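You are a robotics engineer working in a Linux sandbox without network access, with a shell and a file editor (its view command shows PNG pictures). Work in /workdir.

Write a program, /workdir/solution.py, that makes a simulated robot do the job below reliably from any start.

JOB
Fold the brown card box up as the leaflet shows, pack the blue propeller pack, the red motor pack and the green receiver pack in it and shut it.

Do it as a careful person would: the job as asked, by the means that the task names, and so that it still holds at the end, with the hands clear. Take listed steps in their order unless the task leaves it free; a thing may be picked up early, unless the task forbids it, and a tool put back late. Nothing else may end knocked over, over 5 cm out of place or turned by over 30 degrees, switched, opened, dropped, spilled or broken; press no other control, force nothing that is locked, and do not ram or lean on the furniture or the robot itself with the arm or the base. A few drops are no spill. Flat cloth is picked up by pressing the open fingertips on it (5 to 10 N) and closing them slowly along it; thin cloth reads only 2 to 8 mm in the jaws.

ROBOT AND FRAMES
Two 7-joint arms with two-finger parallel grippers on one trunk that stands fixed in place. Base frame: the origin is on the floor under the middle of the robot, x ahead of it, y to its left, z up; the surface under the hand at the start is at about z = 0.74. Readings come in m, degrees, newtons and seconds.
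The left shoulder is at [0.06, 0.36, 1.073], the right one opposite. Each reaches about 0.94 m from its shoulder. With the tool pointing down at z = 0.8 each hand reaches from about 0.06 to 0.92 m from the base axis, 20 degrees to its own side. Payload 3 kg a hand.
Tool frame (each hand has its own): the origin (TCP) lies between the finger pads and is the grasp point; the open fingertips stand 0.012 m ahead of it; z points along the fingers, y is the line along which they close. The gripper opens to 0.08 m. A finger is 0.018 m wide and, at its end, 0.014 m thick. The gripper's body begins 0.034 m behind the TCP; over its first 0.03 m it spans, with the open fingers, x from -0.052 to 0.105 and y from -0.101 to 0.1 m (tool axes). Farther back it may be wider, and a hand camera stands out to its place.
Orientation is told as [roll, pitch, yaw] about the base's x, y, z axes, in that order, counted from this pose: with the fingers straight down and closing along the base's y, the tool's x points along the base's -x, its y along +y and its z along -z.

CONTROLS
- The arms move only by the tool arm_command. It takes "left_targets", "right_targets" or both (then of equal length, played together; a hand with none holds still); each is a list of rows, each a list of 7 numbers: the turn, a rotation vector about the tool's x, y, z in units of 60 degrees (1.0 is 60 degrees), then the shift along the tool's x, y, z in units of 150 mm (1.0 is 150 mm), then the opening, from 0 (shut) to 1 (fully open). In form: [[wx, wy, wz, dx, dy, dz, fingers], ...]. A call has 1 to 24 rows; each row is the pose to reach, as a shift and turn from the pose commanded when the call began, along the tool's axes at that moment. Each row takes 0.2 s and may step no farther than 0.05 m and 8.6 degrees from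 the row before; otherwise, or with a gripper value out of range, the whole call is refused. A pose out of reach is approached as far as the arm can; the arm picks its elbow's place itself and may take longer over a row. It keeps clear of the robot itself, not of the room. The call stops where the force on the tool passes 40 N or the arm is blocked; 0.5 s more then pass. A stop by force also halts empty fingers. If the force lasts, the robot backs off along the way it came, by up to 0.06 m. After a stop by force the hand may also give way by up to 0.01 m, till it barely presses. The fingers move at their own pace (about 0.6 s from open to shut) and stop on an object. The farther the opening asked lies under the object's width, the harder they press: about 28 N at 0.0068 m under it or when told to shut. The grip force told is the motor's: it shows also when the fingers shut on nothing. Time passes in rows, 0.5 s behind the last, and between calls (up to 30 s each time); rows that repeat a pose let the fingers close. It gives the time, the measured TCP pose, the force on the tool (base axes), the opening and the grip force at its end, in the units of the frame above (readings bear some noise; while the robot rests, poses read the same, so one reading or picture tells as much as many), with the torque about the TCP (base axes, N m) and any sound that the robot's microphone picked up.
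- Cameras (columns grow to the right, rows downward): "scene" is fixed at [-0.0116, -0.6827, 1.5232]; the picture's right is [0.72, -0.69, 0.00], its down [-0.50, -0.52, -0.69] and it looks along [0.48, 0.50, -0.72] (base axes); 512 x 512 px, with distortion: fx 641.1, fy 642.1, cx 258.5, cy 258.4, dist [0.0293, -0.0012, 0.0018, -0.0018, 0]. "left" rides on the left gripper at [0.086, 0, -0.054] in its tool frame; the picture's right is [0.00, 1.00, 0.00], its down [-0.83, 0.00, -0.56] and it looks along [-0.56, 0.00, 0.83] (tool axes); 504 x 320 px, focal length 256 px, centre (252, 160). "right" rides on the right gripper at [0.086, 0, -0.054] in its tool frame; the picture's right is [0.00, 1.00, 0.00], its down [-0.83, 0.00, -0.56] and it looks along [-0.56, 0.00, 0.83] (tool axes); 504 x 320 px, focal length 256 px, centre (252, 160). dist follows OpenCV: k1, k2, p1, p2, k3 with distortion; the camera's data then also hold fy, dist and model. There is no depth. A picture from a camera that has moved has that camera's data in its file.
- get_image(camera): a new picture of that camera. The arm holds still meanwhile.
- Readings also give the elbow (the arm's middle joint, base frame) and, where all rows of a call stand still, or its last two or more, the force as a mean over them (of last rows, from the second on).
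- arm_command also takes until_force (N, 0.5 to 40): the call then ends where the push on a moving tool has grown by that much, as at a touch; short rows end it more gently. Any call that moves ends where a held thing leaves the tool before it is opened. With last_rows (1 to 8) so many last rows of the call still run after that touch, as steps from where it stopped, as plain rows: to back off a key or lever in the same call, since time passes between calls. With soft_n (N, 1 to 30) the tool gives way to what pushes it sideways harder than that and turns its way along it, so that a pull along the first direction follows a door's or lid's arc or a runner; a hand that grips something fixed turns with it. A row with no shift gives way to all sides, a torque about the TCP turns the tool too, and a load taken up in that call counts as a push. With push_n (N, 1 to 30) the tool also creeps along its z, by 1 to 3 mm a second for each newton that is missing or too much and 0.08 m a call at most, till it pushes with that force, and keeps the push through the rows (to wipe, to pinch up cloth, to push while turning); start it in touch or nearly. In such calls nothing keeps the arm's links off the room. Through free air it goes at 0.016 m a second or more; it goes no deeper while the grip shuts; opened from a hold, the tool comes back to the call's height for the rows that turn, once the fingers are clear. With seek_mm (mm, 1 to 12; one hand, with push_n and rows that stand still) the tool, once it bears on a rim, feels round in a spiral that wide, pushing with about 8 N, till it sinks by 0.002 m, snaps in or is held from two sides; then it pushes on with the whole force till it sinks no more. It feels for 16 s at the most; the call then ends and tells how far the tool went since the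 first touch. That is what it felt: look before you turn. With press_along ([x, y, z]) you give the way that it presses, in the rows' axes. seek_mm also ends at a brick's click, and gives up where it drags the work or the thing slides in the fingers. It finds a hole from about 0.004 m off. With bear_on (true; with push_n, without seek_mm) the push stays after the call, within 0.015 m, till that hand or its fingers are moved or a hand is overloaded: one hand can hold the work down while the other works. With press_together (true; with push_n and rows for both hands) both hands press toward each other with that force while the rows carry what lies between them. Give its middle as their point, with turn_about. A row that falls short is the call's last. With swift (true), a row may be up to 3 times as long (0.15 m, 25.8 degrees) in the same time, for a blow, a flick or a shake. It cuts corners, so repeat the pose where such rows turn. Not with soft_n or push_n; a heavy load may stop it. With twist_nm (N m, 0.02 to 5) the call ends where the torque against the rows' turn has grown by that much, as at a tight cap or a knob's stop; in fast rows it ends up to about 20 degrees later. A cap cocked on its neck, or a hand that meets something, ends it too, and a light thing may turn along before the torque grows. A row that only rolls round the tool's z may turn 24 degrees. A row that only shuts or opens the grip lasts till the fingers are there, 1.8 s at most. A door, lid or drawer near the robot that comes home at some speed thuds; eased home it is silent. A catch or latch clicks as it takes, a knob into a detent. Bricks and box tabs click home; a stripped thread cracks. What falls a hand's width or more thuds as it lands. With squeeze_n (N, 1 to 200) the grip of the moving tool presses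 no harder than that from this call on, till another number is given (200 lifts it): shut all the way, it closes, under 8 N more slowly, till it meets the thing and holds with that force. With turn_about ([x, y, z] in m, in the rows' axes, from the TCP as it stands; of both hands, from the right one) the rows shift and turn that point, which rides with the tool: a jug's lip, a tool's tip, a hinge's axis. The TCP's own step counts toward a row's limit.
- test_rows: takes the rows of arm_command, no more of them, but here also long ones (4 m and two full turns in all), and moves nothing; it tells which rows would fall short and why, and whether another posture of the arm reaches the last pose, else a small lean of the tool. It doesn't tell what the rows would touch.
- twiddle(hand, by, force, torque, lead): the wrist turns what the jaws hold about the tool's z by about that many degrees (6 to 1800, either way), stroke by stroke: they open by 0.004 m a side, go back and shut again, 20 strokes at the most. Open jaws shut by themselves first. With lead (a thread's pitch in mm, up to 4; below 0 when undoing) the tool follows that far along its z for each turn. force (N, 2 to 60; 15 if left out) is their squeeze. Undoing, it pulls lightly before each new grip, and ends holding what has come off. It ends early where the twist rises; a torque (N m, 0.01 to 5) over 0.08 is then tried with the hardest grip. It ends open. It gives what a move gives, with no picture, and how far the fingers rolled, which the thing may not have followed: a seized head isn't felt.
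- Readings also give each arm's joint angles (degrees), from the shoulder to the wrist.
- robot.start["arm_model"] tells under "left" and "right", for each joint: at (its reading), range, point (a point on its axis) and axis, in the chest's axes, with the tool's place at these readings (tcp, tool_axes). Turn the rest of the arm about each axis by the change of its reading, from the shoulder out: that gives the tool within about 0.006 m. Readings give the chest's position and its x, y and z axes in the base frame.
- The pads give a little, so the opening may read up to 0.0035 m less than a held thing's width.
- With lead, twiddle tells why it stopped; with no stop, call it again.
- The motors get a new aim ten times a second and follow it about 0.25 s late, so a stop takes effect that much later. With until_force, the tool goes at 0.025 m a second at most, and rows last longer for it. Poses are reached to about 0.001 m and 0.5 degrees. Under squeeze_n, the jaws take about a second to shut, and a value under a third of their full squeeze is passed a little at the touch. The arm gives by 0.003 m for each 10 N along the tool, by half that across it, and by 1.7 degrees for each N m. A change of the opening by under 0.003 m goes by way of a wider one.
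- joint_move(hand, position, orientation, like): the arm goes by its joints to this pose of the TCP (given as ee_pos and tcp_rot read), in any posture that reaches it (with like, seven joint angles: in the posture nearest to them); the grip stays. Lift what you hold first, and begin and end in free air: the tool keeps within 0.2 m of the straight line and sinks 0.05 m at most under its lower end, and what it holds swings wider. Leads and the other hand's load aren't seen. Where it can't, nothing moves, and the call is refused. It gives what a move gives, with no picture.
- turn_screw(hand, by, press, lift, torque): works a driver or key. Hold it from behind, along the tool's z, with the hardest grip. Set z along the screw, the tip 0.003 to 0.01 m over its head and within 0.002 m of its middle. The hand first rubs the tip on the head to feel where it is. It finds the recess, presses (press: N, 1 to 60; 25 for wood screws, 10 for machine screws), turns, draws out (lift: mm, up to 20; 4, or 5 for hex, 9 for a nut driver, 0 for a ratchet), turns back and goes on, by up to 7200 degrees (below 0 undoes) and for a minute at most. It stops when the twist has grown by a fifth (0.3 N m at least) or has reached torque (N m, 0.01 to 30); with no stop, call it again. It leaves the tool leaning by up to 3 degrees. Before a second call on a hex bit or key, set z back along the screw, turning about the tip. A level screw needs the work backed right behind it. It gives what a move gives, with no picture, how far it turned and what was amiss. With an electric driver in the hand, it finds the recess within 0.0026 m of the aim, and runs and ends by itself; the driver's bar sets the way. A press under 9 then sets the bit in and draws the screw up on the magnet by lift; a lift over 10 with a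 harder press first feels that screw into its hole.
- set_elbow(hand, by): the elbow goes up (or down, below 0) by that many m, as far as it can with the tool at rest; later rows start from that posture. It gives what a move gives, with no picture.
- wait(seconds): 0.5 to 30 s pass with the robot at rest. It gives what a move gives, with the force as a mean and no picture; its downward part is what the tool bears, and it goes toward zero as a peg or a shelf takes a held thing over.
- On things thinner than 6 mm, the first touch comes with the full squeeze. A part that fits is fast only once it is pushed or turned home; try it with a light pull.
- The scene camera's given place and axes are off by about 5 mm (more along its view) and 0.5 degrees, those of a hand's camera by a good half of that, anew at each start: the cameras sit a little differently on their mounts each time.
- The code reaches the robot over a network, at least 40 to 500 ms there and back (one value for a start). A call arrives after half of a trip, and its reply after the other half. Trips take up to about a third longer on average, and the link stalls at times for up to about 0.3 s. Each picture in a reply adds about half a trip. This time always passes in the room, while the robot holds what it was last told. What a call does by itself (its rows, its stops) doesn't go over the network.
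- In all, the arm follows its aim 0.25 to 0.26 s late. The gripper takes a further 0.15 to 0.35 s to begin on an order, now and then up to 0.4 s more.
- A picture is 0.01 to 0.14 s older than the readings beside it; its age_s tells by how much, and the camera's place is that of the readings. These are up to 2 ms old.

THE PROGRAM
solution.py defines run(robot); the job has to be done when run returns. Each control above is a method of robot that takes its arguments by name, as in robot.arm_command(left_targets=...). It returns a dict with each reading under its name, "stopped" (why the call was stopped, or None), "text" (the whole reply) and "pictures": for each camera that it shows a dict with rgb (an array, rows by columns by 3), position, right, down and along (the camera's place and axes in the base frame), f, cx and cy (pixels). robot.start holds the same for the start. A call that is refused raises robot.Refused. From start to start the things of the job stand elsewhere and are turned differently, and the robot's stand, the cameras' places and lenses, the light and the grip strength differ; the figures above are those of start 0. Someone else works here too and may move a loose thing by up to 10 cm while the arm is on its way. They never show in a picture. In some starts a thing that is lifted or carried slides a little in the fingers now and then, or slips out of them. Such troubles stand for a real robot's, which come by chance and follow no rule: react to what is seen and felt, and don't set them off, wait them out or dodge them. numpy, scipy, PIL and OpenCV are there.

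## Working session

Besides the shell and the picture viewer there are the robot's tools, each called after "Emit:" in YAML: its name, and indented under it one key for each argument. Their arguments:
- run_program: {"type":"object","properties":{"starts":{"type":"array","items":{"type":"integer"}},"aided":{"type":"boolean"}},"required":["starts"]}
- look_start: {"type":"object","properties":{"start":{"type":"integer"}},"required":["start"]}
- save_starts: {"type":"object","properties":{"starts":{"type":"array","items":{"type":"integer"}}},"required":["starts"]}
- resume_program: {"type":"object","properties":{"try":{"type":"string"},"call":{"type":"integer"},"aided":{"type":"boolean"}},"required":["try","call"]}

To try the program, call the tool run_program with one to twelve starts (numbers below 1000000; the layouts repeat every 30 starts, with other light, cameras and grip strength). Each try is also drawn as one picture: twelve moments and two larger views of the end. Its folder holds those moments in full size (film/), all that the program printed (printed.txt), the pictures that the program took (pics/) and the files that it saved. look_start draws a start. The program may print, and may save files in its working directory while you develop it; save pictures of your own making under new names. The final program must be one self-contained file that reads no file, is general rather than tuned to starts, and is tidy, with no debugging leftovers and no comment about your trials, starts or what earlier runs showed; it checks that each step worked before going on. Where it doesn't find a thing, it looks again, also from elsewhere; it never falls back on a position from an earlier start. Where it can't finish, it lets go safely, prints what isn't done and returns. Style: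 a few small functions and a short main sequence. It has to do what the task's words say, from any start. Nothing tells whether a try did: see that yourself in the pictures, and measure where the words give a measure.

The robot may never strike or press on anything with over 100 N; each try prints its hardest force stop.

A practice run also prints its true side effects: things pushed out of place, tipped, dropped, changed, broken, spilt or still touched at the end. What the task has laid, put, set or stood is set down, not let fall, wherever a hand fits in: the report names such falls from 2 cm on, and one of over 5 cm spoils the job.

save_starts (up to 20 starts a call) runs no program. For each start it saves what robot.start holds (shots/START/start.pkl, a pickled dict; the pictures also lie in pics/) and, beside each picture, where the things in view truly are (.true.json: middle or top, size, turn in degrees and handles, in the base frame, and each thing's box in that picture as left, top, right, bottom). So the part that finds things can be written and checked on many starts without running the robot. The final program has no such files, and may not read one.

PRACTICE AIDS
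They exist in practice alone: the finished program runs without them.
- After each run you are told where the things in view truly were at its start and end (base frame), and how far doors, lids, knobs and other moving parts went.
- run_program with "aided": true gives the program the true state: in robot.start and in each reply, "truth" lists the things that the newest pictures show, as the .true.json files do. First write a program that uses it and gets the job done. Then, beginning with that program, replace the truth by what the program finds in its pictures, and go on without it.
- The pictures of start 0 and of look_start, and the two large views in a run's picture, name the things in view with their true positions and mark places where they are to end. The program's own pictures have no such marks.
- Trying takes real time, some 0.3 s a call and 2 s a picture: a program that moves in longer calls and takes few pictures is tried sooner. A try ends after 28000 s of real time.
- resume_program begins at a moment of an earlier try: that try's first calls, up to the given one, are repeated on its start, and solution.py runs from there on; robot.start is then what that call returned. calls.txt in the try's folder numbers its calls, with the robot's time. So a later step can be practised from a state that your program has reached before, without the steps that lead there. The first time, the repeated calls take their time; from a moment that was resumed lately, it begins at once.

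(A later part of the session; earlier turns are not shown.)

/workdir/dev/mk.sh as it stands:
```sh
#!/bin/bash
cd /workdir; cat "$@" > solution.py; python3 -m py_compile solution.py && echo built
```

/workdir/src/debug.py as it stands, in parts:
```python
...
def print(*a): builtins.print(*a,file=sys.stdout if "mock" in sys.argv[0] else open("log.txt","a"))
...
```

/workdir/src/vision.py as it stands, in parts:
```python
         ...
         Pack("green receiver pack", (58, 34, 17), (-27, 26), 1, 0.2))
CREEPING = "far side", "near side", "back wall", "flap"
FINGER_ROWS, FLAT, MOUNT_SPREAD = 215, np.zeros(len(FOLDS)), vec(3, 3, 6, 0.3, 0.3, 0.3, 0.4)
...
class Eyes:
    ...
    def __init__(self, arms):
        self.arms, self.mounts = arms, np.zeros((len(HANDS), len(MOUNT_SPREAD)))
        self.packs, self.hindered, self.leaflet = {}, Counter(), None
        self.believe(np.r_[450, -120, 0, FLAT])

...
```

```bash
cd /workdir; cat src/main.py; cat mk.sh; cat src/debug.py; diff -r src old/src_114 && echo same
```

```text
# ---------------------------------------------------------------- packing

GRIP_Z, CARRY_Z = 10, 76
GRIPPER = vec(*[(x, y, -34) for x in (-30, 30) for y in (-102, -50, 50, 102)], (-52, 0, -70), (105, -20, -40), (105, 20, -40))
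Hold = namedtuple("Hold", "shift turn width")


def outline(spot):
    """Points over the rectangle that something covers on the table."""
    return vec(*[spot.point(x * spot.size[0], y * spot.size[1]) for x, y in product(np.linspace(-0.5, 0.5, 5), repeat=2)])


def distances(points, spot):
    """How far each point lies outside of that rectangle."""
    return (np.abs(spot.local(points)[:, :2]) - np.divide(spot.size[:2], 2)).max(axis=1)


def hand_at(spot, hold):
    return spot.sub(hold.shift, 0, hold.turn, (18, hold.width + 46))


def room(eyes, pack, spot, hold):
    """How much room the left hand has when it holds the pack so at that spot."""
    hand = hand_at(spot, hold)
    if not -150 < (hand.yaw + 180) % 360 - 180 < 66:
        return -100
    pose = hand.tip(0, 0, GRIP_Z)
    x, y, z = eyes.leaflet.local(pose.place + GRIPPER @ pose.axes.T).T
    taken = np.vstack([outline(hand), outline(spot)])
    walls = distances(outline(hand), eyes.box.sub(0, 0, 0, (2 * SIDE_X, 2 * WALL_Y)))
    return min(np.maximum(0.5 * z - 0.866 * x, np.abs(y) - LEAFLET / 2).min(), TABLE_BACK - x.max(),
               np.linalg.norm(pose.place[:2] - SHOULDER["left"]) - 295, max(8 + walls.min(), 4 - walls.max()),
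               *[10 + distances(taken, at).min() for other, at in eyes.packs.items() if other != pack])


def best_hold(eyes, pack):
    spot = eyes.packs[pack]
    length, width, _ = spot.size
    holds = [Hold(shift, turn, width) for shift in (0, -length / 4, length / 4) for turn in (0, 180)]
    holds += [Hold(0, turn, length) for turn in (90, -90) if length < 60]
    return max(holds, key=lambda hold: min(20, room(eyes, pack, spot, hold)) - abs(hold.shift) / 4 - hold.width / 8
               - 8 * eyes.hindered[pack, hold.shift, hold.width])


def holds_it(arms, hold):
    return abs(arms.pose("left").gap - hold.width) < 7


def find_pack(arms, eyes, pack):
    """Looks for a pack from high over several parts of the table."""
    beside = max(60, eyes.leaflet.origin[1] + 300 - eyes.box.origin[1])
    for y, lean in ((beside, 10), (beside, 24), (60, 20), (beside + 70, 14)):
        view = work_line(eyes).tip(20, y, 240, 0, 80, (lean, 0))
        arms.go("left", raised(arms.aim["left"], CARRY_Z + 20), level(view, CARRY_Z + 60), view, rest=1)
        if eyes.see_pack(pack):
            return
    raise Trouble(f"the {pack.name} was not found")


def pick(arms, eyes, pack):
    """Comes over a pack, looks whether it is still there, grips it and lifts it."""
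    for _ in range(4):
        spot = eyes.packs[pack]
        over = hand_at(spot, best_hold(eyes, pack)).tip(0, 0, CARRY_Z, gap=80)
        arms.go("left", raised(arms.aim["left"], CARRY_Z), drawn_in(eyes.box, over), over, rest=1)
        if not eyes.see_pack(pack):
            find_pack(arms, eyes, pack)
        if np.linalg.norm(eyes.packs[pack].origin - spot.origin) < 15:
            break
    else:
        raise Trouble(f"the {pack.name} does not keep its place")
    hold = best_hold(eyes, pack)
    hand, gap = hand_at(eyes.packs[pack], hold), min(80, hold.width + 14)
    arms.go("left", *[hand.tip(0, 0, z, gap=gap, pace=pace) for z, pace in ((CARRY_Z, 40), (66, 10), (30, 20))], rest=1)
    if arms.move(left=[hand.tip(0, 0, GRIP_Z, gap=gap, pace=5)], rest=1, until_force=10):
        eyes.hindered[pack, hold.shift, hold.width] += 1
        raise Trouble(f"the fingers met something on their way round the {pack.name}")
    arms.grip("left", 0)
    if holds_it(arms, hold):
        arms.go("left", level(arms.aim["left"], 36)._replace(pace=10))
    if not holds_it(arms, hold):
        raise Trouble(f"the {pack.name} is not in the fingers")
    return hold


def set_down(arms, eyes, pack, hold, spot, height):
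    """Carries the held pack at `height` to the spot, lowers it till it stands, lets go and looks where it is."""
    def at(z, pace):
        return hand_at(spot, hold).tip(0, 0, z, pace=pace)

    arms.go("left", raised(arms.aim["left"], height)._replace(pace=20), at(height, 25), rest=1)
    if not holds_it(arms, hold):
        raise Trouble(f"the {pack.name} slipped out of the fingers")
    arms.move(left=[at(GRIP_Z + 14, 10), at(GRIP_Z - 2, 3)], rest=1, until_force=6)
    arms.grip("left", hold.width + 7)
    arms.go("left", raised(arms.aim["left"], CARRY_Z)._replace(pace=20))
    if not eyes.see_pack(pack):
        find_pack(arms, eyes, pack)


def in_tray(eyes, pack):
    """Whether the pack lies on the tray's floor, clear of the lid's wings and flap and of the room that the next packs need."""
    floor, corners = eyes.box.sub(0, -3, 0, (127, 152)), outline(eyes.packs[pack])
    needed = [eyes.box.sub(*later.berth, 0, vec(*later.size) + (0, 32, 0)) for later in PACKS[PACKS.index(pack) + 1:]
              if distances(outline(eyes.packs[later]), floor).max() > 0]
    return distances(corners, floor).max() < 0 and all(distances(corners, spot).min() > 0 for spot in needed)


def stow(arms, eyes, pack):
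    """Lays a pack in its berth; a long one that had to be taken by its ends is first laid beside the tray, for a new grip."""
    arms.go("right", eyes.box.tip(40, -350, HIGH + 45, 0, 80, (24, -10)))
    hold = pick(arms, eyes, pack)
    x, y, yaw = (*pack.berth, 0) if hold.width < 50 else (20, 195, ACROSS["left"])
    set_down(arms, eyes, pack, hold, eyes.box.sub(x, y, yaw - hold.turn, eyes.packs[pack].size), CARRY_Z)


def in_the_way(spot, lane):
    return any(distances(outline(spot), part).min() < 0 for part in lane)


def put_aside(arms, eyes, pack, lane):
    """Moves a pack to a free spot beside the leaflet where each pack can still be gripped."""
    def ease(spot):
        eyes.packs[pack] = spot
        return sum(min(17, room(eyes, each, at, hold if each == pack else best_hold(eyes, each))) for each, at in eyes.packs.items())

    hold, start = pick(arms, eyes, pack), eyes.packs[pack]
    spots = [eyes.leaflet.sub(x, y, yaw - hold.turn, start.size)
             for yaw, x, y in product((-90, 0), range(50, -121, -10), range(280, 381, 10))]
    spots = [spot for spot in spots if not in_the_way(spot, lane) and eyes.leaflet.local(outline(spot))[:, 1].max() < TABLE_LEFT]
    eyes.packs[pack] = max(spots, key=ease, default=start)
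    set_down(arms, eyes, pack, hold, eyes.packs[pack], CARRY_Z if eyes.box.fold["far side"] > STARTED else 42)


def clear_lane(arms, eyes, goal, parts):
    """Tells whether the box's way to `goal` is free, or else moves a pack out of it; `parts` are the room that the box needs."""
    way = ((eyes.box.toward(goal, 0.5), 44), (goal, 0))
    lane = [frame.sub(0, 0, 0, np.subtract(part, less)) for frame, less in way for part in parts]
    for pack in sorted(PACKS, key=lambda pack: -eyes.packs[pack].origin[0]):
        if in_the_way(eyes.packs[pack], lane):
            put_aside(arms, eyes, pack, lane)
            return False
    return True


# ---------------------------------------------------------------- the job

BLANK_ROOM, TRAY_ROOM = ((275, 312), (205, 456)), ((190, 256),)


def work_line(eyes):
    """The box's place brought onto the line, in front of the leaflet, along which the hands have room all round it."""
    return Frame(eyes.leaflet.origin[0] - 188, eyes.box.origin[1], 0)


def blank_goal(eyes):
    """Where both arms reach all round the blank, and it needs the least room from the packs."""
    x = work_line(eyes).origin[0]
    corners = np.vstack([outline(spot) for spot in eyes.packs.values()])
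    free = min(corners[np.abs(corners[:, 0] - x) < 105, 1], default=1000) - 234
    return Frame(x, max(np.interp(x, (366, 414, 464, 514), (-90, -150, -180, -160)), min(eyes.box.origin[1], free, -20)), 0)


def blank_error(eyes):
    goal = blank_goal(eyes)
    return max(abs(goal.local(eyes.box.point(0, y))[0]) for y in (158, -325)), goal.local(eyes.box.origin)[1]


def blank_placed(eyes):
    (across, along), slack = blank_error(eyes), 3 if eyes.box.fold["far side"] > STARTED else 1
    return eyes.box.fold["front wall"] > 20 or (across < 7 * slack and -12 * slack < along < 8 * slack)


def place_blank(arms, eyes):
    box, goal, (across, along) = eyes.box, blank_goal(eyes), blank_error(eyes)
    if not clear_lane(arms, eyes, goal, BLANK_ROOM):
        return
    if across < 20 and along < -12:
        shove_blank(arms, box, -along)
    else:
        square_blank(arms, box, goal.sub(0, min(along, 0)))


def tray_goal(eyes):
    """Where both arms reach the lid."""
    x = work_line(eyes).origin[0]
    return Frame(x, max(np.interp(x, (380, 410, 464, 514), (15, -85, -60, -20)), eyes.box.origin[1]), 0)


def tray_placed(eyes):
    error = max(np.linalg.norm(tray_goal(eyes).local(eyes.box.point(0, y)) - (0, y, 0)) for y in (0, -300))
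    return eyes.box.fold["back wall"] > 25 or error < (30 if eyes.box.fold["far wing"] > STARTED else 14)


def place_tray(arms, eyes):
    goal = tray_goal(eyes)
    if clear_lane(arms, eyes, goal, TRAY_ROOM):
        slide(arms, eyes.box, goal)


def shut(arms, eyes):
    swing_lid(arms, eyes.box)
    if not eyes.see_box({"back wall": 91, "lid": 61}, ["left"]):
        raise Trouble("the box was not seen with its lid ajar")
    tuck_flap(arms, eyes.box)


Step = namedtuple("Step", "name act done expect tries", defaults=[{}, 3])


def folding(act, args, least, expect):
    """A step that is done once the first panel in `expect` stands at that angle at least."""
    panel = next(iter(expect))
    return Step(f"fold the {panel} to {expect[panel]} degrees", lambda arms, eyes: act(arms, eyes.box, *args),
                lambda eyes: eyes.box.fold[panel] > least, expect)


TRAY = [Step("lay the blank straight", place_blank, blank_placed, tries=12),
        *[folding(start_side, [side], STARTED, {f"{name} side": 19}) for side, name in SIDES],
        *[folding(fold_side, [side], 50, {f"{name} side": 63}) for side, name in SIDES],
        *[folding(fold_ear, [side, end], 60, {f"{name} {part} ear": 90}) for end, part in ENDS for side, name in SIDES[::-1]],
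        folding(raise_front, [], 21, {"front wall": 33, "wall top": 17, "inner wall": 4})]
LOCK = [Step("lock the front wall", lambda arms, eyes: lock_front(arms, eyes.box), lambda eyes: eyes.arms.clicks > 1 and eyes.box.fold["front wall"] > 82,
             {"front wall": 90, "wall top": 85, "inner wall": 95, "far side": 90, "near side": 90}, 2)]
COVER = [Step("draw the tray along", place_tray, tray_placed, tries=7),
         *[folding(start_wing, [side], STARTED, {f"{name} wing": 19}) for side, name in SIDES],
         *[folding(fold_wing, [side], 70, {f"{name} wing": 90}) for side, name in SIDES],
         folding(lift_lid, [], 6, {"back wall": 12}),
         folding(raise_back, [], 25, {"back wall": 33, "flap": 49})]
PACKING = [Step(f"pack the {pack.name}", partial(stow, pack=pack), partial(in_tray, pack=pack), tries=5) for pack in PACKS]
SHUTTING = [Step("shut the lid", shut, lambda eyes: eyes.box.fold["lid"] > 82, {"back wall": 88, "lid": 91, "flap": 87})]


def let_go(arms):
    """Sets down a pack that is still held, and opens the fingers a little where they hold something."""
    if arms.aim["left"].gap == 0 and arms.pose("left").gap > 14:
        arms.move(left=[level(arms.aim["left"], GRIP_Z - 2)._replace(pace=8)], until_force=6)
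    for hand in HANDS:
        gap = arms.pose(hand).gap
        arms.move(**{hand: [arms.shifted(hand, gap=min(80, gap + 14) if gap > 0.8 else 0)]}, rest=1, squeeze_n=200)


def stand_back(arms, eyes, lid_up=False, higher=0):
    """Brings the hands to where their cameras see the whole box."""
    line, (height, view) = work_line(eyes), (HIGH + 20, HIGH + 45) if lid_up else (CLEAR, HIGH)
    travel(arms, line, height, **{hand: line.tip(22, LANE[hand], view + higher, 0, 80, (24, 0)) for hand in HANDS})
    for hand in HANDS:
        arms.unwind(hand)


def look_over(arms, eyes, expect):
    """Stands back and looks at the box, if need be again and from higher up."""
    for higher in (0, 10, 70, 130):
        try:
            stand_back(arms, eyes, max(eyes.box.fold["back wall"], expect.get("back wall", 0)) > 6, higher)
            if eyes.see_box(expect):
                return
        except Trouble as trouble:
            print(f"While standing back: {trouble}")
    raise Trouble("the box was not found")


def work(arms, eyes, steps):
    """Does the first step that is not done yet and looks at the outcome, unless it was felt, till all are done."""
    tries = Counter()
    while step := next((step for step in steps if not step.done(eyes)), None):
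        tries[step.name] += 1
        if tries[step.name] > step.tries:
            raise Trouble(f"could not {step.name}")
        try:
            felt = step.act(arms, eyes)
        except Trouble as trouble:
            print(f"While trying to {step.name}: {trouble}")
            felt = let_go(arms)
        eyes.believe(eyes.folded(step.expect if felt else {}))
        look_over(arms, eyes, {} if felt else step.expect)


def survey(arms, eyes):
    """Finds the things from high up, and then views the blank from two more ways with each hand to set the cameras right."""
    for y in (-60, -10, -110, -60):
        high = {hand: Frame(390, y, 0).tip(0, 1.15 * LANE[hand], 290, 0, 80, (20, 0)) for hand in HANDS}
        arms.both(**{hand: [arms.shifted(hand, (420 - arms.aim[hand].place[0], 0, 0)), high[hand]] for hand in HANDS}, rest=1)
        if not eyes.find_things(views := eyes.views()):
            continue
        arms.both(**{hand: [work_line(eyes).tip(25, LANE[hand], HIGH - 30, ACROSS[hand], 80)] for hand in HANDS}, rest=1)
        views += eyes.views()
        stand_back(arms, eyes)
        if eyes.find_things(views + eyes.views()):
            break
    else:
        raise Trouble("the blank and the leaflet were not found")
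    for pack in PACKS:
        if pack not in eyes.packs:
            find_pack(arms, eyes, pack)


def run(robot):
    arms = Arms(robot)
    eyes = Eyes(arms)
    to_do = {"fold up the tray": TRAY, "lock the front wall": LOCK, "crease the lid": COVER, "pack the packs": PACKING, "shut the box": SHUTTING}
    try:
        survey(arms, eyes)
        for name in list(to_do):
            work(arms, eyes, to_do[name])
            del to_do[name]
        print("The box is folded, packed and shut.")
    except (Trouble, robot.Refused) as trouble:
        let_go(arms)
        arms.move(**{hand: [raised(arms.aim[hand], CLEAR + 30)] for hand in HANDS})
        print(f"Stopped: {trouble}. Not done: {', '.join(to_do)}.")
#!/bin/bash
cd /workdir/src; cat motion.py fold.py vision.py main.py debug.py "$@" > ../solution.py; python3 -m py_compile ../solution.py && echo built

# ================= practice layer
import sys,builtins
def print(*a): builtins.print(*a,file=sys.stdout if "mock" in sys.argv[0] else open("log.txt","a"))
np.set_printoptions(precision=1,suppress=True,linewidth=220)
class Spy:
    def __init__(s,robot):
        s.r=robot; s.Refused=robot.Refused; s.start=robot.start; s.truth={}; s.lately=set(); s.fresh=set(); s.n=0; s.eyes=None; s.last=robot.start; s.quiet=False; s.take(robot.start)
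    def take(s,rep):
        if 'left_ee_pos' in rep: s.last=rep
        t=rep.get('truth')
        if t:
            if isinstance(t,dict): t=t.get('things',t)
            s.fresh={rename(x['name'].replace('brown card box ','')) for x in t}; s.lately|=s.fresh
            for x in t: s.truth[rename(x['name'].replace('brown card box ',''))]=x
        return rep
    def __getattr__(s,name):
        f=getattr(s.r,name)
        def call(**kw):
            rep=s.take(f(**kw)); s.n+=1
            if not s.quiet: s.show(name,kw,rep)
            return rep
        return call
    def ang(s): return ' '.join(ab(k)+'=%.0f'%v['now'] for k,v in s.truth.items() if 'now' in v and abs(v['now'])>0.9 and k in s.fresh and 'switch' not in k and not ('ear' in k.split()[-1] and 87<v['now']<93)) if s.truth else ''
    def show(s,name,kw,rep):
        fr=sys._getframe(2)
        while fr.f_code.co_name in('move','go','look','both','each','play','views','<lambda>','<dictcomp>','<listcomp>'): fr=fr.f_back
        B=s.eyes.box if s.eyes else Frame(0,0,0); r=s.last; o=f"[{s.n}] {fr.f_code.co_name}:{fr.f_lineno}"
        open('joints.txt','a').write(repr((s.n,r['left_joint angles'],r['right_joint angles'],'meet the other' in rep['text'],'leant' in rep['text']))+'\n')
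        if name=='get_image':
            import json
            open('views.jsonl','a').write(json.dumps(dict(n=s.n,cam=kw['camera'],truth=rep.get('truth'),tag=getattr(s,'tag',None),hands={k:r[k] for k in r if k.endswith(('ee_pos','tcp_rot','gripper_width'))}))+'\n'); return
        for h in HANDS:
            R=turn('xyz',r[h+'_tcp_rot'])@DOWN; p=1000*vec(*r[h+'_ee_pos'])+12*R[:,2]; f=B.axes.T@vec(*r.get(h+'_mean force',r[h+'_ft_force']))
            if h+'_targets' in kw or kw.get('hand')==h: o+=f" {h[0].upper()}{B.local(p)} g{1000*r[h+'_gripper_width']:.1f}/{r[h+'_gripper_force']:.0f} F{np.round(f).astype(int)}"
            elif np.linalg.norm(f)>2.5: o+=f" {h[0]}F{np.round(f).astype(int)}"
        if 'brown card box' in s.truth:
            t=s.truth['brown card box']; o+=f" b{np.round(B.local(1000*vec(*t['centre']))-(0,0,1.5)).astype(int)}{(t['yaw']-B.yaw)%360-180:.0f}"+(f" t{t['tilt']}" if t['tilt'] else '')
        extra=[l for l in rep['text'].split('\n') if not l.startswith(('left_','right_','chest','clock','stops so far','left joints','right joints'))]
        print(o,s.ang(),[e[:160] for e in extra if e] or '')
    def true_pose(s):
        T={k:s.truth[k] for k in s.lately}
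        M={'brown card box':(0,0),'far side':(71.5,0),'near side':(-71.5,0),'front wall':(0,86.5),'back wall':(0,-86.5)}
        if abs(T.get('back wall',{'now':9})['now'])<3: M['lid']=(0,-137.5)
        if abs(T.get('front wall',{'now':9})['now'])<3: M['wall top']=(0,137.5)
        k=[n for n in M if n in T]
        if len(k)<3: return np.full(3,np.nan)
        A=np.array([complex(*M[n]) for n in k]); B=1000*np.array([complex(*T[n].get('pivot',T[n]['centre'])[:2]) for n in k])
        a=np.angle(np.sum((B-B.mean())*np.conj(A-A.mean()))); c=B.mean()-A.mean()*np.exp(1j*a)
        return np.array([c.real,c.imag,np.degrees(a)])
def rename(k): return k.replace('left','far').replace('right','near').replace('lid wing','wing').replace('lid flap','flap')
def ab(k): return ''.join(w[0] for w in k.replace('front wall','F W').split())
_refine,_Eyes,_run=refine,Eyes,run
FITS=[]
def refine(*a):
    r=_refine(*a); FITS.append(round(r[2],2)); return r
class Eyes(_Eyes):
    def __init__(s,arms): super().__init__(arms); s.spy=arms.robot; s.spy.eyes=s; s.spy.tag=('cal',{})
    def note(s,what,ok,expect={}):
        P=s.spy; T={k:P.truth[k] for k in P.lately}
        o=[f"{ab(k)}{a:.0f}"+(f"/{T[k]['now']:.0f}" if k in T else '') for k,a in s.box.fold.items() if k in expect or k in T and abs(T[k]['now']-a)>6]
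        o+=[f"{p.name[0].upper()}{np.round(s.box.local(f.origin)[:2]).astype(int)}"+(f"!{e}" if p.name in T and np.abs(e:=f.origin[:2]-1000*vec(*T[p.name]['centre'][:2])).max()>3 else '')+('T' if f.size!=p.size else '') for p,f in s.packs.items()]
        print(f'SEE[{P.n}]',what,ok,*FITS,s.shape[:3],'err',s.shape[:3]-P.true_pose(),*o); FITS.clear(); P.lately=set()
        open('state.txt','a').write(repr((P.n,s.shape.round(2).tolist(),s.mounts.round(3).tolist(),s.leaflet and s.leaflet.origin[:2].tolist(),{p.name:(*f.origin[:2].tolist(),float(f.yaw),f.size) for p,f in s.packs.items()}))+'\n')
        return ok
    def views(s,*a): s.spy.lately=set(); return super().views(*a)
    def find_things(s,v): return s.note('find',super().find_things(v))
    def see_box(s,e,*a): s.spy.tag=('box',e); return s.note('box',super().see_box(e,*a),e)
    def see_pack(s,p): s.spy.tag=('pack',p.name); return s.note(p.name.split()[0],super().see_pack(p))
def run(robot): _run(Spy(robot))
def resumed(robot,state):
    arms=Arms(Spy(robot)); eyes=Eyes(arms); _,shape,mounts,leaf,packs=state
    eyes.believe(np.array(shape)); eyes.mounts=np.array(mounts); eyes.leaflet=Frame(*leaf,0); eyes.packs={p:Frame(*packs[p.name]) for p in PACKS}
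    return arms,eyes
same
```

```bash
cd /workdir; python3 - <<'E'
import re
p='src/vision.py'; s=open(p).read()
s=s.replace('''CREEPING = "far side"''','''MID_REACH = 450, -120
CREEPING = "far side"''')
s=s.replace("np.r_[450, -120, 0, FLAT]","np.r_[MID_REACH, 0, FLAT]")
open(p,'w').write(s)
E
cat src/motion.py src/fold.py src/vision.py src/main.py > /tmp/final.py
python3 -m pyflakes /tmp/final.py 2>&1 | head
python3 - <<'E'
import ast,re,collections
s=open('/tmp/final.py').read(); t=ast.parse(s)
names=collections.Counter(re.findall(r'\b[A-Za-z_]\w*\b',s))
for n in ast.walk(t):
    if isinstance(n,(ast.FunctionDef,ast.ClassDef)) and names[n.name]<2: print('unused def',n.name)
    if isinstance(n,ast.Name) and isinstance(n.ctx,ast.Store) and names[n.id]<2: print('unused',n.id,n.lineno)
    if isinstance(n,ast.FunctionDef):
        body=ast.dump(ast.Module(n.body,[]))
        for a in n.args.args:
            if f"id='{a.arg}'" not in body: print('unused arg',n.name,a.arg)
print(max(map(len,s.split('\n'))), s.count('\n'))
E
ls start0/pics; ls dev; ls pics | head
```

```text
python3.13: No module named pyflakes
unused def run
154 1162
000_left.json
000_left.png
000_right.json
000_right.png
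000_scene.json
000_scene.png
clr.py
data.py
drift.py
e1.py
e10.py
e11.py
e12.py
e13.py
e14.py
e15.py
e16.py
e17.py
e18.py
e19.py
e2.py
e20.py
e21.py
e22.py
e23.py
e24.py
e3.py
e4.py
e5.py
e6.py
e7.py
e8.py
e9.py
g.sh
kin.py
l.sh
lay.py
lib.py
lib2.py
lib3.py
locks.py
mk.sh
mock.py
mont.py
nw.py
o.sh
out.sh
pins.py
post.py
q.sh
res.py
s1.py
s2.py
s3.py
scanshow.py
short.py
tr.sh
v1.py
v10.py
v11.py
v2.py
v3.py
v4.py
v5.py
v6.py
v7.py
v8.py
v9.py
vis.py
wall.py
wander.py
wings.py
m.png
r0.png
s0.png
```

View /workdir/start0/pics/000_scene.png

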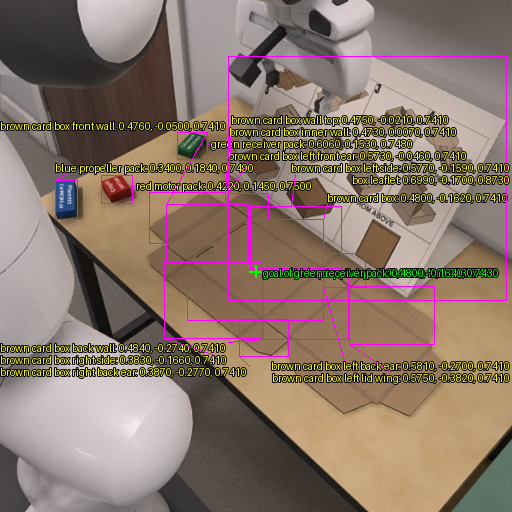

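```bash
cd /workdir; cat src/motion.py src/fold.py src/vision.py src/main.py > solution.py; python3 -c "import solution; print('ok')"; cp solution.py old/final_115.py; cp -r src old/src_115
```

```text
ok
```

Emit:
run_program:
  starts: [210,211,212,213,214,215,216,217,218,219,220,221]
  aided: false

```text
start 210: the program ran to its end; ended at 769 s after 358 calls; force stops 1, the hardest at 40 N; side effects: none; picture: runs/115_start210/film.png
truly, at the start (base frame, m): brown card box middle [0.48, -0.162, 0.741], turned -178.0 degrees; blue propeller pack middle [0.34, 0.184, 0.749], turned -122.0 degrees; brown card box inside top [0.48, -0.164, 0.743], turned -178.0 degrees; red motor pack middle [0.422, 0.145, 0.75], turned 77.0 degrees; green receiver pack middle [0.606, 0.152, 0.748], turned 20.0 degrees; box leaflet middle [0.699, -0.17, 0.873], turned -90.0 degrees; brown card box left side middle [0.577, -0.159, 0.741], turned to -0.0 degrees (shut 90.0, open 0.0); brown card box front wall middle [0.476, -0.05, 0.741], turned to -0.0 degrees (shut 90.0, open 0.0); brown card box right side middle [0.382, -0.166, 0.741], turned to -0.0 degrees (shut 90.0, open 0.0); brown card box back wall middle [0.484, -0.275, 0.741], turned to -0.0 degrees (shut 90.0, open 0.0); brown card box wall top middle [0.475, -0.021, 0.741], turned to -0.0 degrees (shut 90.0, open 0.0); brown card box left front ear middle [0.572, -0.047, 0.741], turned to -0.0 degrees (shut 90.0, open 0.0); label carton middle [0.733, -0.225, 1.249], turned -94.0 degrees; brown card box right front ear middle [0.379, -0.054, 0.741], turned to -0.0 degrees (shut 90.0, open 0.0); brown card box left back ear middle [0.581, -0.271, 0.741], turned to 0.0 degrees (shut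 90.0, open 0.0); brown card box inner wall middle [0.473, 0.007, 0.741], turned to 0.0 degrees (shut 90.0, open 0.0)
truly, at the end (base frame, m): brown card box middle [0.419, -0.073, 0.741], turned 180.0 degrees; brown card box wall top middle [0.42, 0.011, 0.792], turned to 91.2 degrees (shut 90.0, open 0.0); brown card box lid flap middle [0.42, 0.003, 0.774], turned to 87.9 degrees (shut 90.0, open 0.0); brown card box front wall middle [0.42, 0.014, 0.767], turned to 89.4 degrees (shut 90.0, open 0.0); brown card box inner wall middle [0.42, 0.007, 0.767], turned to 88.0 degrees (shut 90.0, open 0.0); brown card box lid middle [0.419, -0.08, 0.794], turned to 91.7 degrees (shut 90.0, open 0.0); brown card box left lid wing middle [0.487, -0.077, 0.774], turned to 88.4 degrees (shut 90.0, open 0.0); brown card box back wall middle [0.418, -0.16, 0.767], turned to 87.4 degrees (shut 90.0, open 0.0); brown card box left side middle [0.491, -0.073, 0.767], turned to 89.3 degrees (shut 90.0, open 0.0); brown card box right lid wing middle [0.351, -0.076, 0.774], turned to 88.4 degrees (shut 90.0, open 0.0); brown card box right back ear middle [0.375, -0.156, 0.767], turned to 89.4 degrees (shut 90.0, open 0.0); brown card box right side middle [0.347, -0.072, 0.767], turned to 89.3 degrees (shut 90.0, open 0.0); box leaflet middle [0.699, -0.17, 0.873], turned -90.0 degrees; label carton middle [0.733, -0.225, 1.249], turned -94.0 degrees; lamp strip carton middle [0.733, -0.317, 1.262], turned -87.0 degrees; connector carton middle [0.733, -0.407, 1.24], turned -92.0 degrees
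truly, parts that move: brown card box left side turns from 90 (shut) to 0 (open) degrees: -0 at the start, -0 to 127.8 on the way, 89.3 at the end; brown card box front wall turns from 90 (shut) to 0 (open) degrees: -0 at the start, -0.5 to 90.5 on the way, 89.4 at the end; brown card box right side turns from 90 (shut) to 0 (open) degrees: -0 at the start, -0 to 126.4 on the way, 89.3 at the end; brown card box back wall turns from 90 (shut) to 0 (open) degrees: -0 at the start, -1.1 to 90.5 on the way, 87.4 at the end; brown card box wall top turns from 90 (shut) to 0 (open) degrees: -0 at the start, -0.2 to 97.1 on the way, 91.2 at the end; brown card box left front ear turns from 90 (shut) to 0 (open) degrees: -0 at the start, -0 to 165.8 on the way, 89.6 at the end; brown card box right front ear turns from 90 (shut) to 0 (open) degrees: -0 at the start, -0 to 166.8 on the way, 89.6 at the end; brown card box left back ear turns from 90 (shut) to 0 (open) degrees: 0 at the start, 0 to 167 on the way, 89.4 at the end
While trying to pack the red motor pack: the red motor pack is not in the fingers
The box is folded, packed and shut.

start 211: the program ran to its end; ended at 918 s after 393 calls; force stops 1, the hardest at 40 N; side effects: none; picture: runs/115_start211/film.png
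truly, at the start (base frame, m): brown card box middle [0.411, -0.218, 0.741], turned 171.0 degrees; blue propeller pack middle [0.533, 0.011, 0.749], turned -88.0 degrees; brown card box inside top [0.41, -0.22, 0.743], turned 171.0 degrees; red motor pack middle [0.621, 0.11, 0.75], turned 74.0 degrees; green receiver pack middle [0.472, 0.065, 0.748], turned -75.0 degrees; box leaflet middle [0.699, -0.22, 0.873], turned -90.0 degrees; light switch middle [0.786, 0.16, 1.15], turned to 9.0 degrees (shut -9.0, open 9.0); brown card box left side middle [0.506, -0.234, 0.741], turned to -0.0 degrees (shut 90.0, open 0.0); brown card box left back ear middle [0.488, -0.344, 0.741], turned to 0.0 degrees (shut 90.0, open 0.0); brown card box left front ear middle [0.524, -0.123, 0.741], turned to -0.0 degrees (shut 90.0, open 0.0); brown card box back wall middle [0.392, -0.329, 0.741], turned to -0.0 degrees (shut 90.0, open 0.0); label carton middle [0.733, -0.275, 1.249], turned -94.0 degrees; brown card box left lid wing middle [0.46, -0.452, 0.741], turned to 0.0 degrees (shut 90.0, open 0.0); brown card box front wall middle [0.429, -0.107, 0.741], turned to -0.0 degrees (shut 90.0, open 0.0); lens carton middle [0.733, -0.191, 1.247], turned -89.0 degrees; brown card box wall top middle [0.433, -0.079, 0.741], turned to -0.0 degrees (shut 90.0, open 0.0)
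truly, at the end (base frame, m): brown card box middle [0.42, -0.059, 0.741], turned 180.0 degrees; brown card box wall top middle [0.42, 0.024, 0.792], turned to 92.3 degrees (shut 90.0, open 0.0); brown card box lid flap middle [0.42, 0.016, 0.772], turned to 87.3 degrees (shut 90.0, open 0.0); brown card box front wall middle [0.42, 0.027, 0.767], turned to 89.4 degrees (shut 90.0, open 0.0); brown card box inner wall middle [0.42, 0.02, 0.767], turned to 86.9 degrees (shut 90.0, open 0.0); brown card box lid middle [0.42, -0.067, 0.793], turned to 92.4 degrees (shut 90.0, open 0.0); brown card box left lid wing middle [0.487, -0.063, 0.773], turned to 88.0 degrees (shut 90.0, open 0.0); brown card box left side middle [0.492, -0.06, 0.767], turned to 89.4 degrees (shut 90.0, open 0.0); brown card box back wall middle [0.42, -0.147, 0.767], turned to 87.5 degrees (shut 90.0, open 0.0); brown card box right lid wing middle [0.352, -0.063, 0.773], turned to 88.0 degrees (shut 90.0, open 0.0); brown card box right side middle [0.348, -0.059, 0.767], turned to 89.4 degrees (shut 90.0, open 0.0); box leaflet middle [0.699, -0.22, 0.873], turned -90.0 degrees; label carton middle [0.733, -0.275, 1.249], turned -94.0 degrees; light switch middle [0.786, 0.16, 1.15], turned to 9.0 degrees (shut -9.0, open 9.0); lens carton middle [0.733, -0.191, 1.247], turned -89.0 degrees; lamp strip carton middle [0.733, -0.367, 1.262], turned -87.0 degrees
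truly, parts that move: light switch turns from -9 (shut) to 9 (open) degrees: 9 at the start, 9 to 9 on the way, 9 at the end; brown card box left side turns from 90 (shut) to 0 (open) degrees: -0 at the start, -0 to 122.8 on the way, 89.4 at the end; brown card box left back ear turns from 90 (shut) to 0 (open) degrees: 0 at the start, 0 to 165.2 on the way, 89.4 at the end; brown card box left front ear turns from 90 (shut) to 0 (open) degrees: -0 at the start, -0 to 167.2 on the way, 89.6 at the end; brown card box back wall turns from 90 (shut) to 0 (open) degrees: -0 at the start, -0.6 to 90.5 on the way, 87.5 at the end; brown card box left lid wing turns from 90 (shut) to 0 (open) degrees: 0 at the start, 0 to 170.4 on the way, 88 at the end; brown card box front wall turns from 90 (shut) to 0 (open) degrees: -0 at the start, -0.5 to 90.5 on the way, 89.4 at the end; brown card box wall top turns from 90 (shut) to 0 (open) degrees: -0 at the start, -0.3 to 96.9 on the way, 92.3 at the end
While trying to pack the green receiver pack: the green receiver pack is not in the fingers
The box is folded, packed and shut.

start 212: the program ran to its end; ended at 757 s after 355 calls; force stops 1, the hardest at 40 N; side effects: none; picture: runs/115_start212/film.png
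truly, at the start (base frame, m): brown card box middle [0.43, 0.003, 0.741], turned 156.0 degrees; blue propeller pack middle [0.381, 0.242, 0.749], turned 68.0 degrees; brown card box inside top [0.429, 0.001, 0.743], turned 156.0 degrees; red motor pack middle [0.475, 0.25, 0.75], turned -87.0 degrees; green receiver pack middle [0.629, 0.213, 0.748], turned -129.0 degrees; brown card box left side middle [0.519, -0.036, 0.741], turned to -0.0 degrees (shut 90.0, open 0.0); brown card box left back ear middle [0.474, -0.139, 0.741], turned to 0.0 degrees (shut 90.0, open 0.0); box leaflet middle [0.699, -0.07, 0.873], turned -90.0 degrees; brown card box back wall middle [0.385, -0.1, 0.741], turned to -0.0 degrees (shut 90.0, open 0.0); brown card box left front ear middle [0.564, 0.067, 0.741], turned to -0.0 degrees (shut 90.0, open 0.0); brown card box front wall middle [0.475, 0.105, 0.741], turned to -0.0 degrees (shut 90.0, open 0.0); brown card box right side middle [0.341, 0.042, 0.741], turned to -0.0 degrees (shut 90.0, open 0.0); brown card box wall top middle [0.486, 0.132, 0.741], turned to -0.0 degrees (shut 90.0, open 0.0); brown card box left lid wing middle [0.42, -0.236, 0.741], turned to 0.0 degrees (shut 90.0, open 0.0); brown card box lid middle [0.342, -0.198, 0.741], turned to -0.0 degrees (shut 90.0, open 0.0); brown card box inner wall middle [0.498, 0.158, 0.741], turned to -0.0 degrees (shut 90.0, open 0.0)
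truly, at the end (base frame, m): brown card box middle [0.416, -0.026, 0.741], turned 178.0 degrees; brown card box wall top middle [0.419, 0.057, 0.793], turned to 82.4 degrees (shut 90.0, open 0.0); brown card box lid flap middle [0.418, 0.049, 0.775], turned to 88.1 degrees (shut 90.0, open 0.0); brown card box inner wall middle [0.419, 0.053, 0.768], turned to 96.8 degrees (shut 90.0, open 0.0); brown card box front wall middle [0.419, 0.06, 0.767], turned to 89.5 degrees (shut 90.0, open 0.0); brown card box lid middle [0.416, -0.034, 0.794], turned to 91.4 degrees (shut 90.0, open 0.0); brown card box left lid wing middle [0.483, -0.032, 0.774], turned to 88.5 degrees (shut 90.0, open 0.0); brown card box left side middle [0.488, -0.029, 0.767], turned to 89.1 degrees (shut 90.0, open 0.0); brown card box back wall middle [0.413, -0.114, 0.767], turned to 87.4 degrees (shut 90.0, open 0.0); brown card box right lid wing middle [0.349, -0.028, 0.774], turned to 89.3 degrees (shut 90.0, open 0.0); brown card box right side middle [0.344, -0.024, 0.767], turned to 89.1 degrees (shut 90.0, open 0.0); box leaflet middle [0.699, -0.07, 0.873], turned -90.0 degrees; bearing carton middle [0.733, 0.138, 1.243], turned -87.0 degrees; connector carton middle [0.733, -0.307, 1.24], turned -92.0 degrees; skid carton middle [0.733, 0.047, 1.255], turned -92.0 degrees; lamp strip carton middle [0.733, -0.217, 1.262], turned -87.0 degrees
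truly, parts that move: brown card box left side turns from 90 (shut) to 0 (open) degrees: -0 at the start, -0 to 124.7 on the way, 89.1 at the end; brown card box left back ear turns from 90 (shut) to 0 (open) degrees: 0 at the start, 0 to 166.2 on the way, 89.6 at the end; brown card box back wall turns from 90 (shut) to 0 (open) degrees: -0 at the start, -0.6 to 90.5 on the way, 87.4 at the end; brown card box left front ear turns from 90 (shut) to 0 (open) degrees: -0 at the start, -0 to 166.1 on the way, 89.6 at the end; brown card box front wall turns from 90 (shut) to 0 (open) degrees: -0 at the start, -0.6 to 90.5 on the way, 89.5 at the end; brown card box right side turns from 90 (shut) to 0 (open) degrees: -0 at the start, -0.6 to 128.6 on the way, 89.1 at the end; brown card box wall top turns from 90 (shut) to 0 (open) degrees: -0 at the start, -0.2 to 97.4 on the way, 82.4 at the end; brown card box left lid wing turns from 90 (shut) to 0 (open) degrees: 0 at the start, 0 to 171.9 on the way, 88.5 at the end
While trying to pack the blue propeller pack: the blue propeller pack slipped out of the fingers
The box is folded, packed and shut.

start 213: the program ran to its end; ended at 741 s after 343 calls; force stops 0; side effects: none; picture: runs/115_start213/film.png
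truly, at the start (base frame, m): brown card box middle [0.489, -0.171, 0.741], turned 156.0 degrees; blue propeller pack middle [0.393, 0.142, 0.749], turned -132.0 degrees; brown card box inside top [0.489, -0.173, 0.743], turned 156.0 degrees; red motor pack middle [0.453, 0.06, 0.75], turned -4.0 degrees; green receiver pack middle [0.548, 0.127, 0.748], turned 104.0 degrees; box leaflet middle [0.749, -0.163, 0.873], turned -90.0 degrees; label carton middle [0.783, -0.225, 1.249], turned -94.0 degrees; brown card box left side middle [0.578, -0.21, 0.741], turned to -0.0 degrees (shut 90.0, open 0.0); brown card box left back ear middle [0.534, -0.313, 0.741], turned to 0.0 degrees (shut 90.0, open 0.0); brown card box left front ear middle [0.623, -0.107, 0.741], turned to -0.0 degrees (shut 90.0, open 0.0); brown card box back wall middle [0.444, -0.274, 0.741], turned to -0.0 degrees (shut 90.0, open 0.0); brown card box left lid wing middle [0.48, -0.41, 0.741], turned to 0.0 degrees (shut 90.0, open 0.0); skid carton middle [0.783, -0.053, 1.255], turned -92.0 degrees; brown card box front wall middle [0.534, -0.069, 0.741], turned to -0.0 degrees (shut 90.0, open 0.0); brown card box lid middle [0.402, -0.372, 0.741], turned to -0.0 degrees (shut 90.0, open 0.0); brown card box wall top middle [0.546, -0.042, 0.741], turned to -0.0 degrees (shut 90.0, open 0.0)
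truly, at the end (base frame, m): brown card box wall top middle [0.469, 0.038, 0.793], turned to 81.6 degrees (shut 90.0, open 0.0); brown card box lid flap middle [0.469, 0.03, 0.772], turned to 87.4 degrees (shut 90.0, open 0.0); brown card box inner wall middle [0.469, 0.035, 0.768], turned to 97.6 degrees (shut 90.0, open 0.0); brown card box front wall middle [0.47, 0.042, 0.767], turned to 89.5 degrees (shut 90.0, open 0.0); brown card box lid middle [0.467, -0.052, 0.793], turned to 92.3 degrees (shut 90.0, open 0.0); brown card box left lid wing middle [0.535, -0.05, 0.773], turned to 88.7 degrees (shut 90.0, open 0.0); brown card box left side middle [0.539, -0.047, 0.767], turned to 89.2 degrees (shut 90.0, open 0.0); brown card box back wall middle [0.466, -0.133, 0.767], turned to 87.5 degrees (shut 90.0, open 0.0); brown card box right lid wing middle [0.4, -0.047, 0.773], turned to 89.0 degrees (shut 90.0, open 0.0); brown card box right side middle [0.396, -0.043, 0.767], turned to 89.2 degrees (shut 90.0, open 0.0); box leaflet middle [0.749, -0.163, 0.873], turned -90.0 degrees; label carton middle [0.783, -0.225, 1.249], turned -94.0 degrees; lens carton middle [0.783, -0.141, 1.247], turned -89.0 degrees; light switch middle [0.836, 0.21, 1.15], turned to 9.0 degrees (shut -9.0, open 9.0); skid carton middle [0.783, -0.053, 1.255], turned -92.0 degrees
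truly, parts that move: brown card box left side turns from 90 (shut) to 0 (open) degrees: -0 at the start, -0 to 125.8 on the way, 89.2 at the end; brown card box left back ear turns from 90 (shut) to 0 (open) degrees: 0 at the start, 0 to 166.4 on the way, 89.7 at the end; brown card box left front ear turns from 90 (shut) to 0 (open) degrees: -0 at the start, -0 to 165.7 on the way, 89.6 at the end; brown card box back wall turns from 90 (shut) to 0 (open) degrees: -0 at the start, -0.6 to 90.5 on the way, 87.5 at the end; brown card box left lid wing turns from 90 (shut) to 0 (open) degrees: 0 at the start, 0 to 171.2 on the way, 88.7 at the end; brown card box front wall turns from 90 (shut) to 0 (open) degrees: -0 at the start, -0.5 to 90.4 on the way, 89.5 at the end; brown card box lid turns from 90 (shut) to 0 (open) degrees: -0 at the start, -1.5 to 92.3 on the way, 92.3 at the end; brown card box wall top turns from 90 (shut) to 0 (open) degrees: -0 at the start, -0.2 to 97.2 on the way, 81.6 at the end
While trying to lay the blank straight: the red motor pack is not in the fingers
The box is folded, packed and shut.

start 214: the program ran to its end; ended at 830 s after 376 calls; force stops 0; side effects: none; picture: runs/115_start214/film.png
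truly, at the start (base frame, m): brown card box middle [0.468, -0.169, 0.741], turned -168.0 degrees; blue propeller pack middle [0.471, 0.109, 0.749], turned -59.0 degrees; brown card box inside top [0.468, -0.17, 0.743], turned -168.0 degrees; red motor pack middle [0.585, 0.13, 0.75], turned 164.0 degrees; green receiver pack middle [0.589, 0.049, 0.748], turned 128.0 degrees; brown card box back wall middle [0.492, -0.278, 0.741], turned to -0.0 degrees (shut 90.0, open 0.0); brown card box right back ear middle [0.397, -0.299, 0.741], turned to 0.0 degrees (shut 90.0, open 0.0); brown card box left back ear middle [0.586, -0.257, 0.741], turned to 0.0 degrees (shut 90.0, open 0.0); brown card box lid middle [0.515, -0.383, 0.741], turned to 0.0 degrees (shut 90.0, open 0.0); brown card box right side middle [0.373, -0.19, 0.741], turned to -0.0 degrees (shut 90.0, open 0.0); brown card box right lid wing middle [0.431, -0.405, 0.741], turned to 0.0 degrees (shut 90.0, open 0.0); brown card box left side middle [0.562, -0.148, 0.741], turned to -0.0 degrees (shut 90.0, open 0.0); brown card box left lid wing middle [0.6, -0.367, 0.741], turned to 0.0 degrees (shut 90.0, open 0.0); box leaflet middle [0.749, -0.22, 0.873], turned -90.0 degrees; brown card box front wall middle [0.443, -0.059, 0.741], turned to -0.0 degrees (shut 90.0, open 0.0); brown card box lid flap middle [0.537, -0.483, 0.741], turned to 0.0 degrees (shut 90.0, open 0.0)
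truly, at the end (base frame, m): brown card box middle [0.463, -0.035, 0.741], turned 178.0 degrees; brown card box wall top middle [0.466, 0.049, 0.793], turned to 86.1 degrees (shut 90.0, open 0.0); brown card box lid flap middle [0.466, 0.04, 0.773], turned to 87.5 degrees (shut 90.0, open 0.0); brown card box inner wall middle [0.466, 0.045, 0.768], turned to 93.1 degrees (shut 90.0, open 0.0); brown card box front wall middle [0.466, 0.052, 0.767], turned to 89.4 degrees (shut 90.0, open 0.0); brown card box lid middle [0.463, -0.042, 0.793], turned to 92.1 degrees (shut 90.0, open 0.0); brown card box left lid wing middle [0.531, -0.041, 0.773], turned to 88.8 degrees (shut 90.0, open 0.0); brown card box left side middle [0.535, -0.037, 0.767], turned to 89.2 degrees (shut 90.0, open 0.0); brown card box back wall middle [0.461, -0.123, 0.767], turned to 87.5 degrees (shut 90.0, open 0.0); brown card box right lid wing middle [0.396, -0.037, 0.773], turned to 89.1 degrees (shut 90.0, open 0.0); brown card box right side middle [0.392, -0.033, 0.767], turned to 89.2 degrees (shut 90.0, open 0.0); box leaflet middle [0.749, -0.22, 0.873], turned -90.0 degrees
truly, parts that move: brown card box back wall turns from 90 (shut) to 0 (open) degrees: -0 at the start, -0.9 to 90.5 on the way, 87.5 at the end; brown card box right back ear turns from 90 (shut) to 0 (open) degrees: 0 at the start, 0 to 166.9 on the way, 89.6 at the end; brown card box left back ear turns from 90 (shut) to 0 (open) degrees: 0 at the start, 0 to 166.2 on the way, 89.6 at the end; brown card box lid turns from 90 (shut) to 0 (open) degrees: 0 at the start, -1.3 to 92.1 on the way, 92.1 at the end; brown card box right side turns from 90 (shut) to 0 (open) degrees: -0 at the start, -0.1 to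 125.9 on the way, 89.2 at the end; brown card box right lid wing turns from 90 (shut) to 0 (open) degrees: 0 at the start, 0 to 172 on the way, 89.1 at the end; brown card box left side turns from 90 (shut) to 0 (open) degrees: -0 at the start, -0 to 125.2 on the way, 89.2 at the end; brown card box left lid wing turns from 90 (shut) to 0 (open) degrees: 0 at the start, 0 to 172 on the way, 88.8 at the end
The box is folded, packed and shut.

start 215: the program ran to its end; ended at 527 s after 247 calls; force stops 1, the hardest at 40 N; side effects: none; picture: runs/115_start215/film.png
truly, at the start (base frame, m): brown card box middle [0.473, -0.14, 0.741], turned 179.0 degrees; blue propeller pack middle [0.391, 0.129, 0.749], turned -26.0 degrees; brown card box inside top [0.473, -0.141, 0.743], turned 179.0 degrees; red motor pack middle [0.551, 0.09, 0.75], turned -56.0 degrees; green receiver pack middle [0.579, 0.172, 0.748], turned -29.0 degrees; label carton middle [0.733, -0.225, 1.249], turned -94.0 degrees; box leaflet middle [0.699, -0.17, 0.873], turned -90.0 degrees; bearing carton middle [0.733, 0.038, 1.243], turned -87.0 degrees; brown card box left back ear middle [0.569, -0.252, 0.741], turned to 0.0 degrees (shut 90.0, open 0.0); brown card box left side middle [0.57, -0.14, 0.741], turned to -0.0 degrees (shut 90.0, open 0.0); brown card box left lid wing middle [0.558, -0.363, 0.741], turned to 0.0 degrees (shut 90.0, open 0.0); brown card box back wall middle [0.472, -0.252, 0.741], turned to -0.0 degrees (shut 90.0, open 0.0); brown card box lid middle [0.471, -0.359, 0.741], turned to 0.0 degrees (shut 90.0, open 0.0); brown card box left front ear middle [0.571, -0.028, 0.741], turned to -0.0 degrees (shut 90.0, open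 0.0); brown card box right back ear middle [0.375, -0.25, 0.741], turned to 0.0 degrees (shut 90.0, open 0.0); brown card box inner wall middle [0.475, 0.03, 0.741], turned to 0.0 degrees (shut 90.0, open 0.0)
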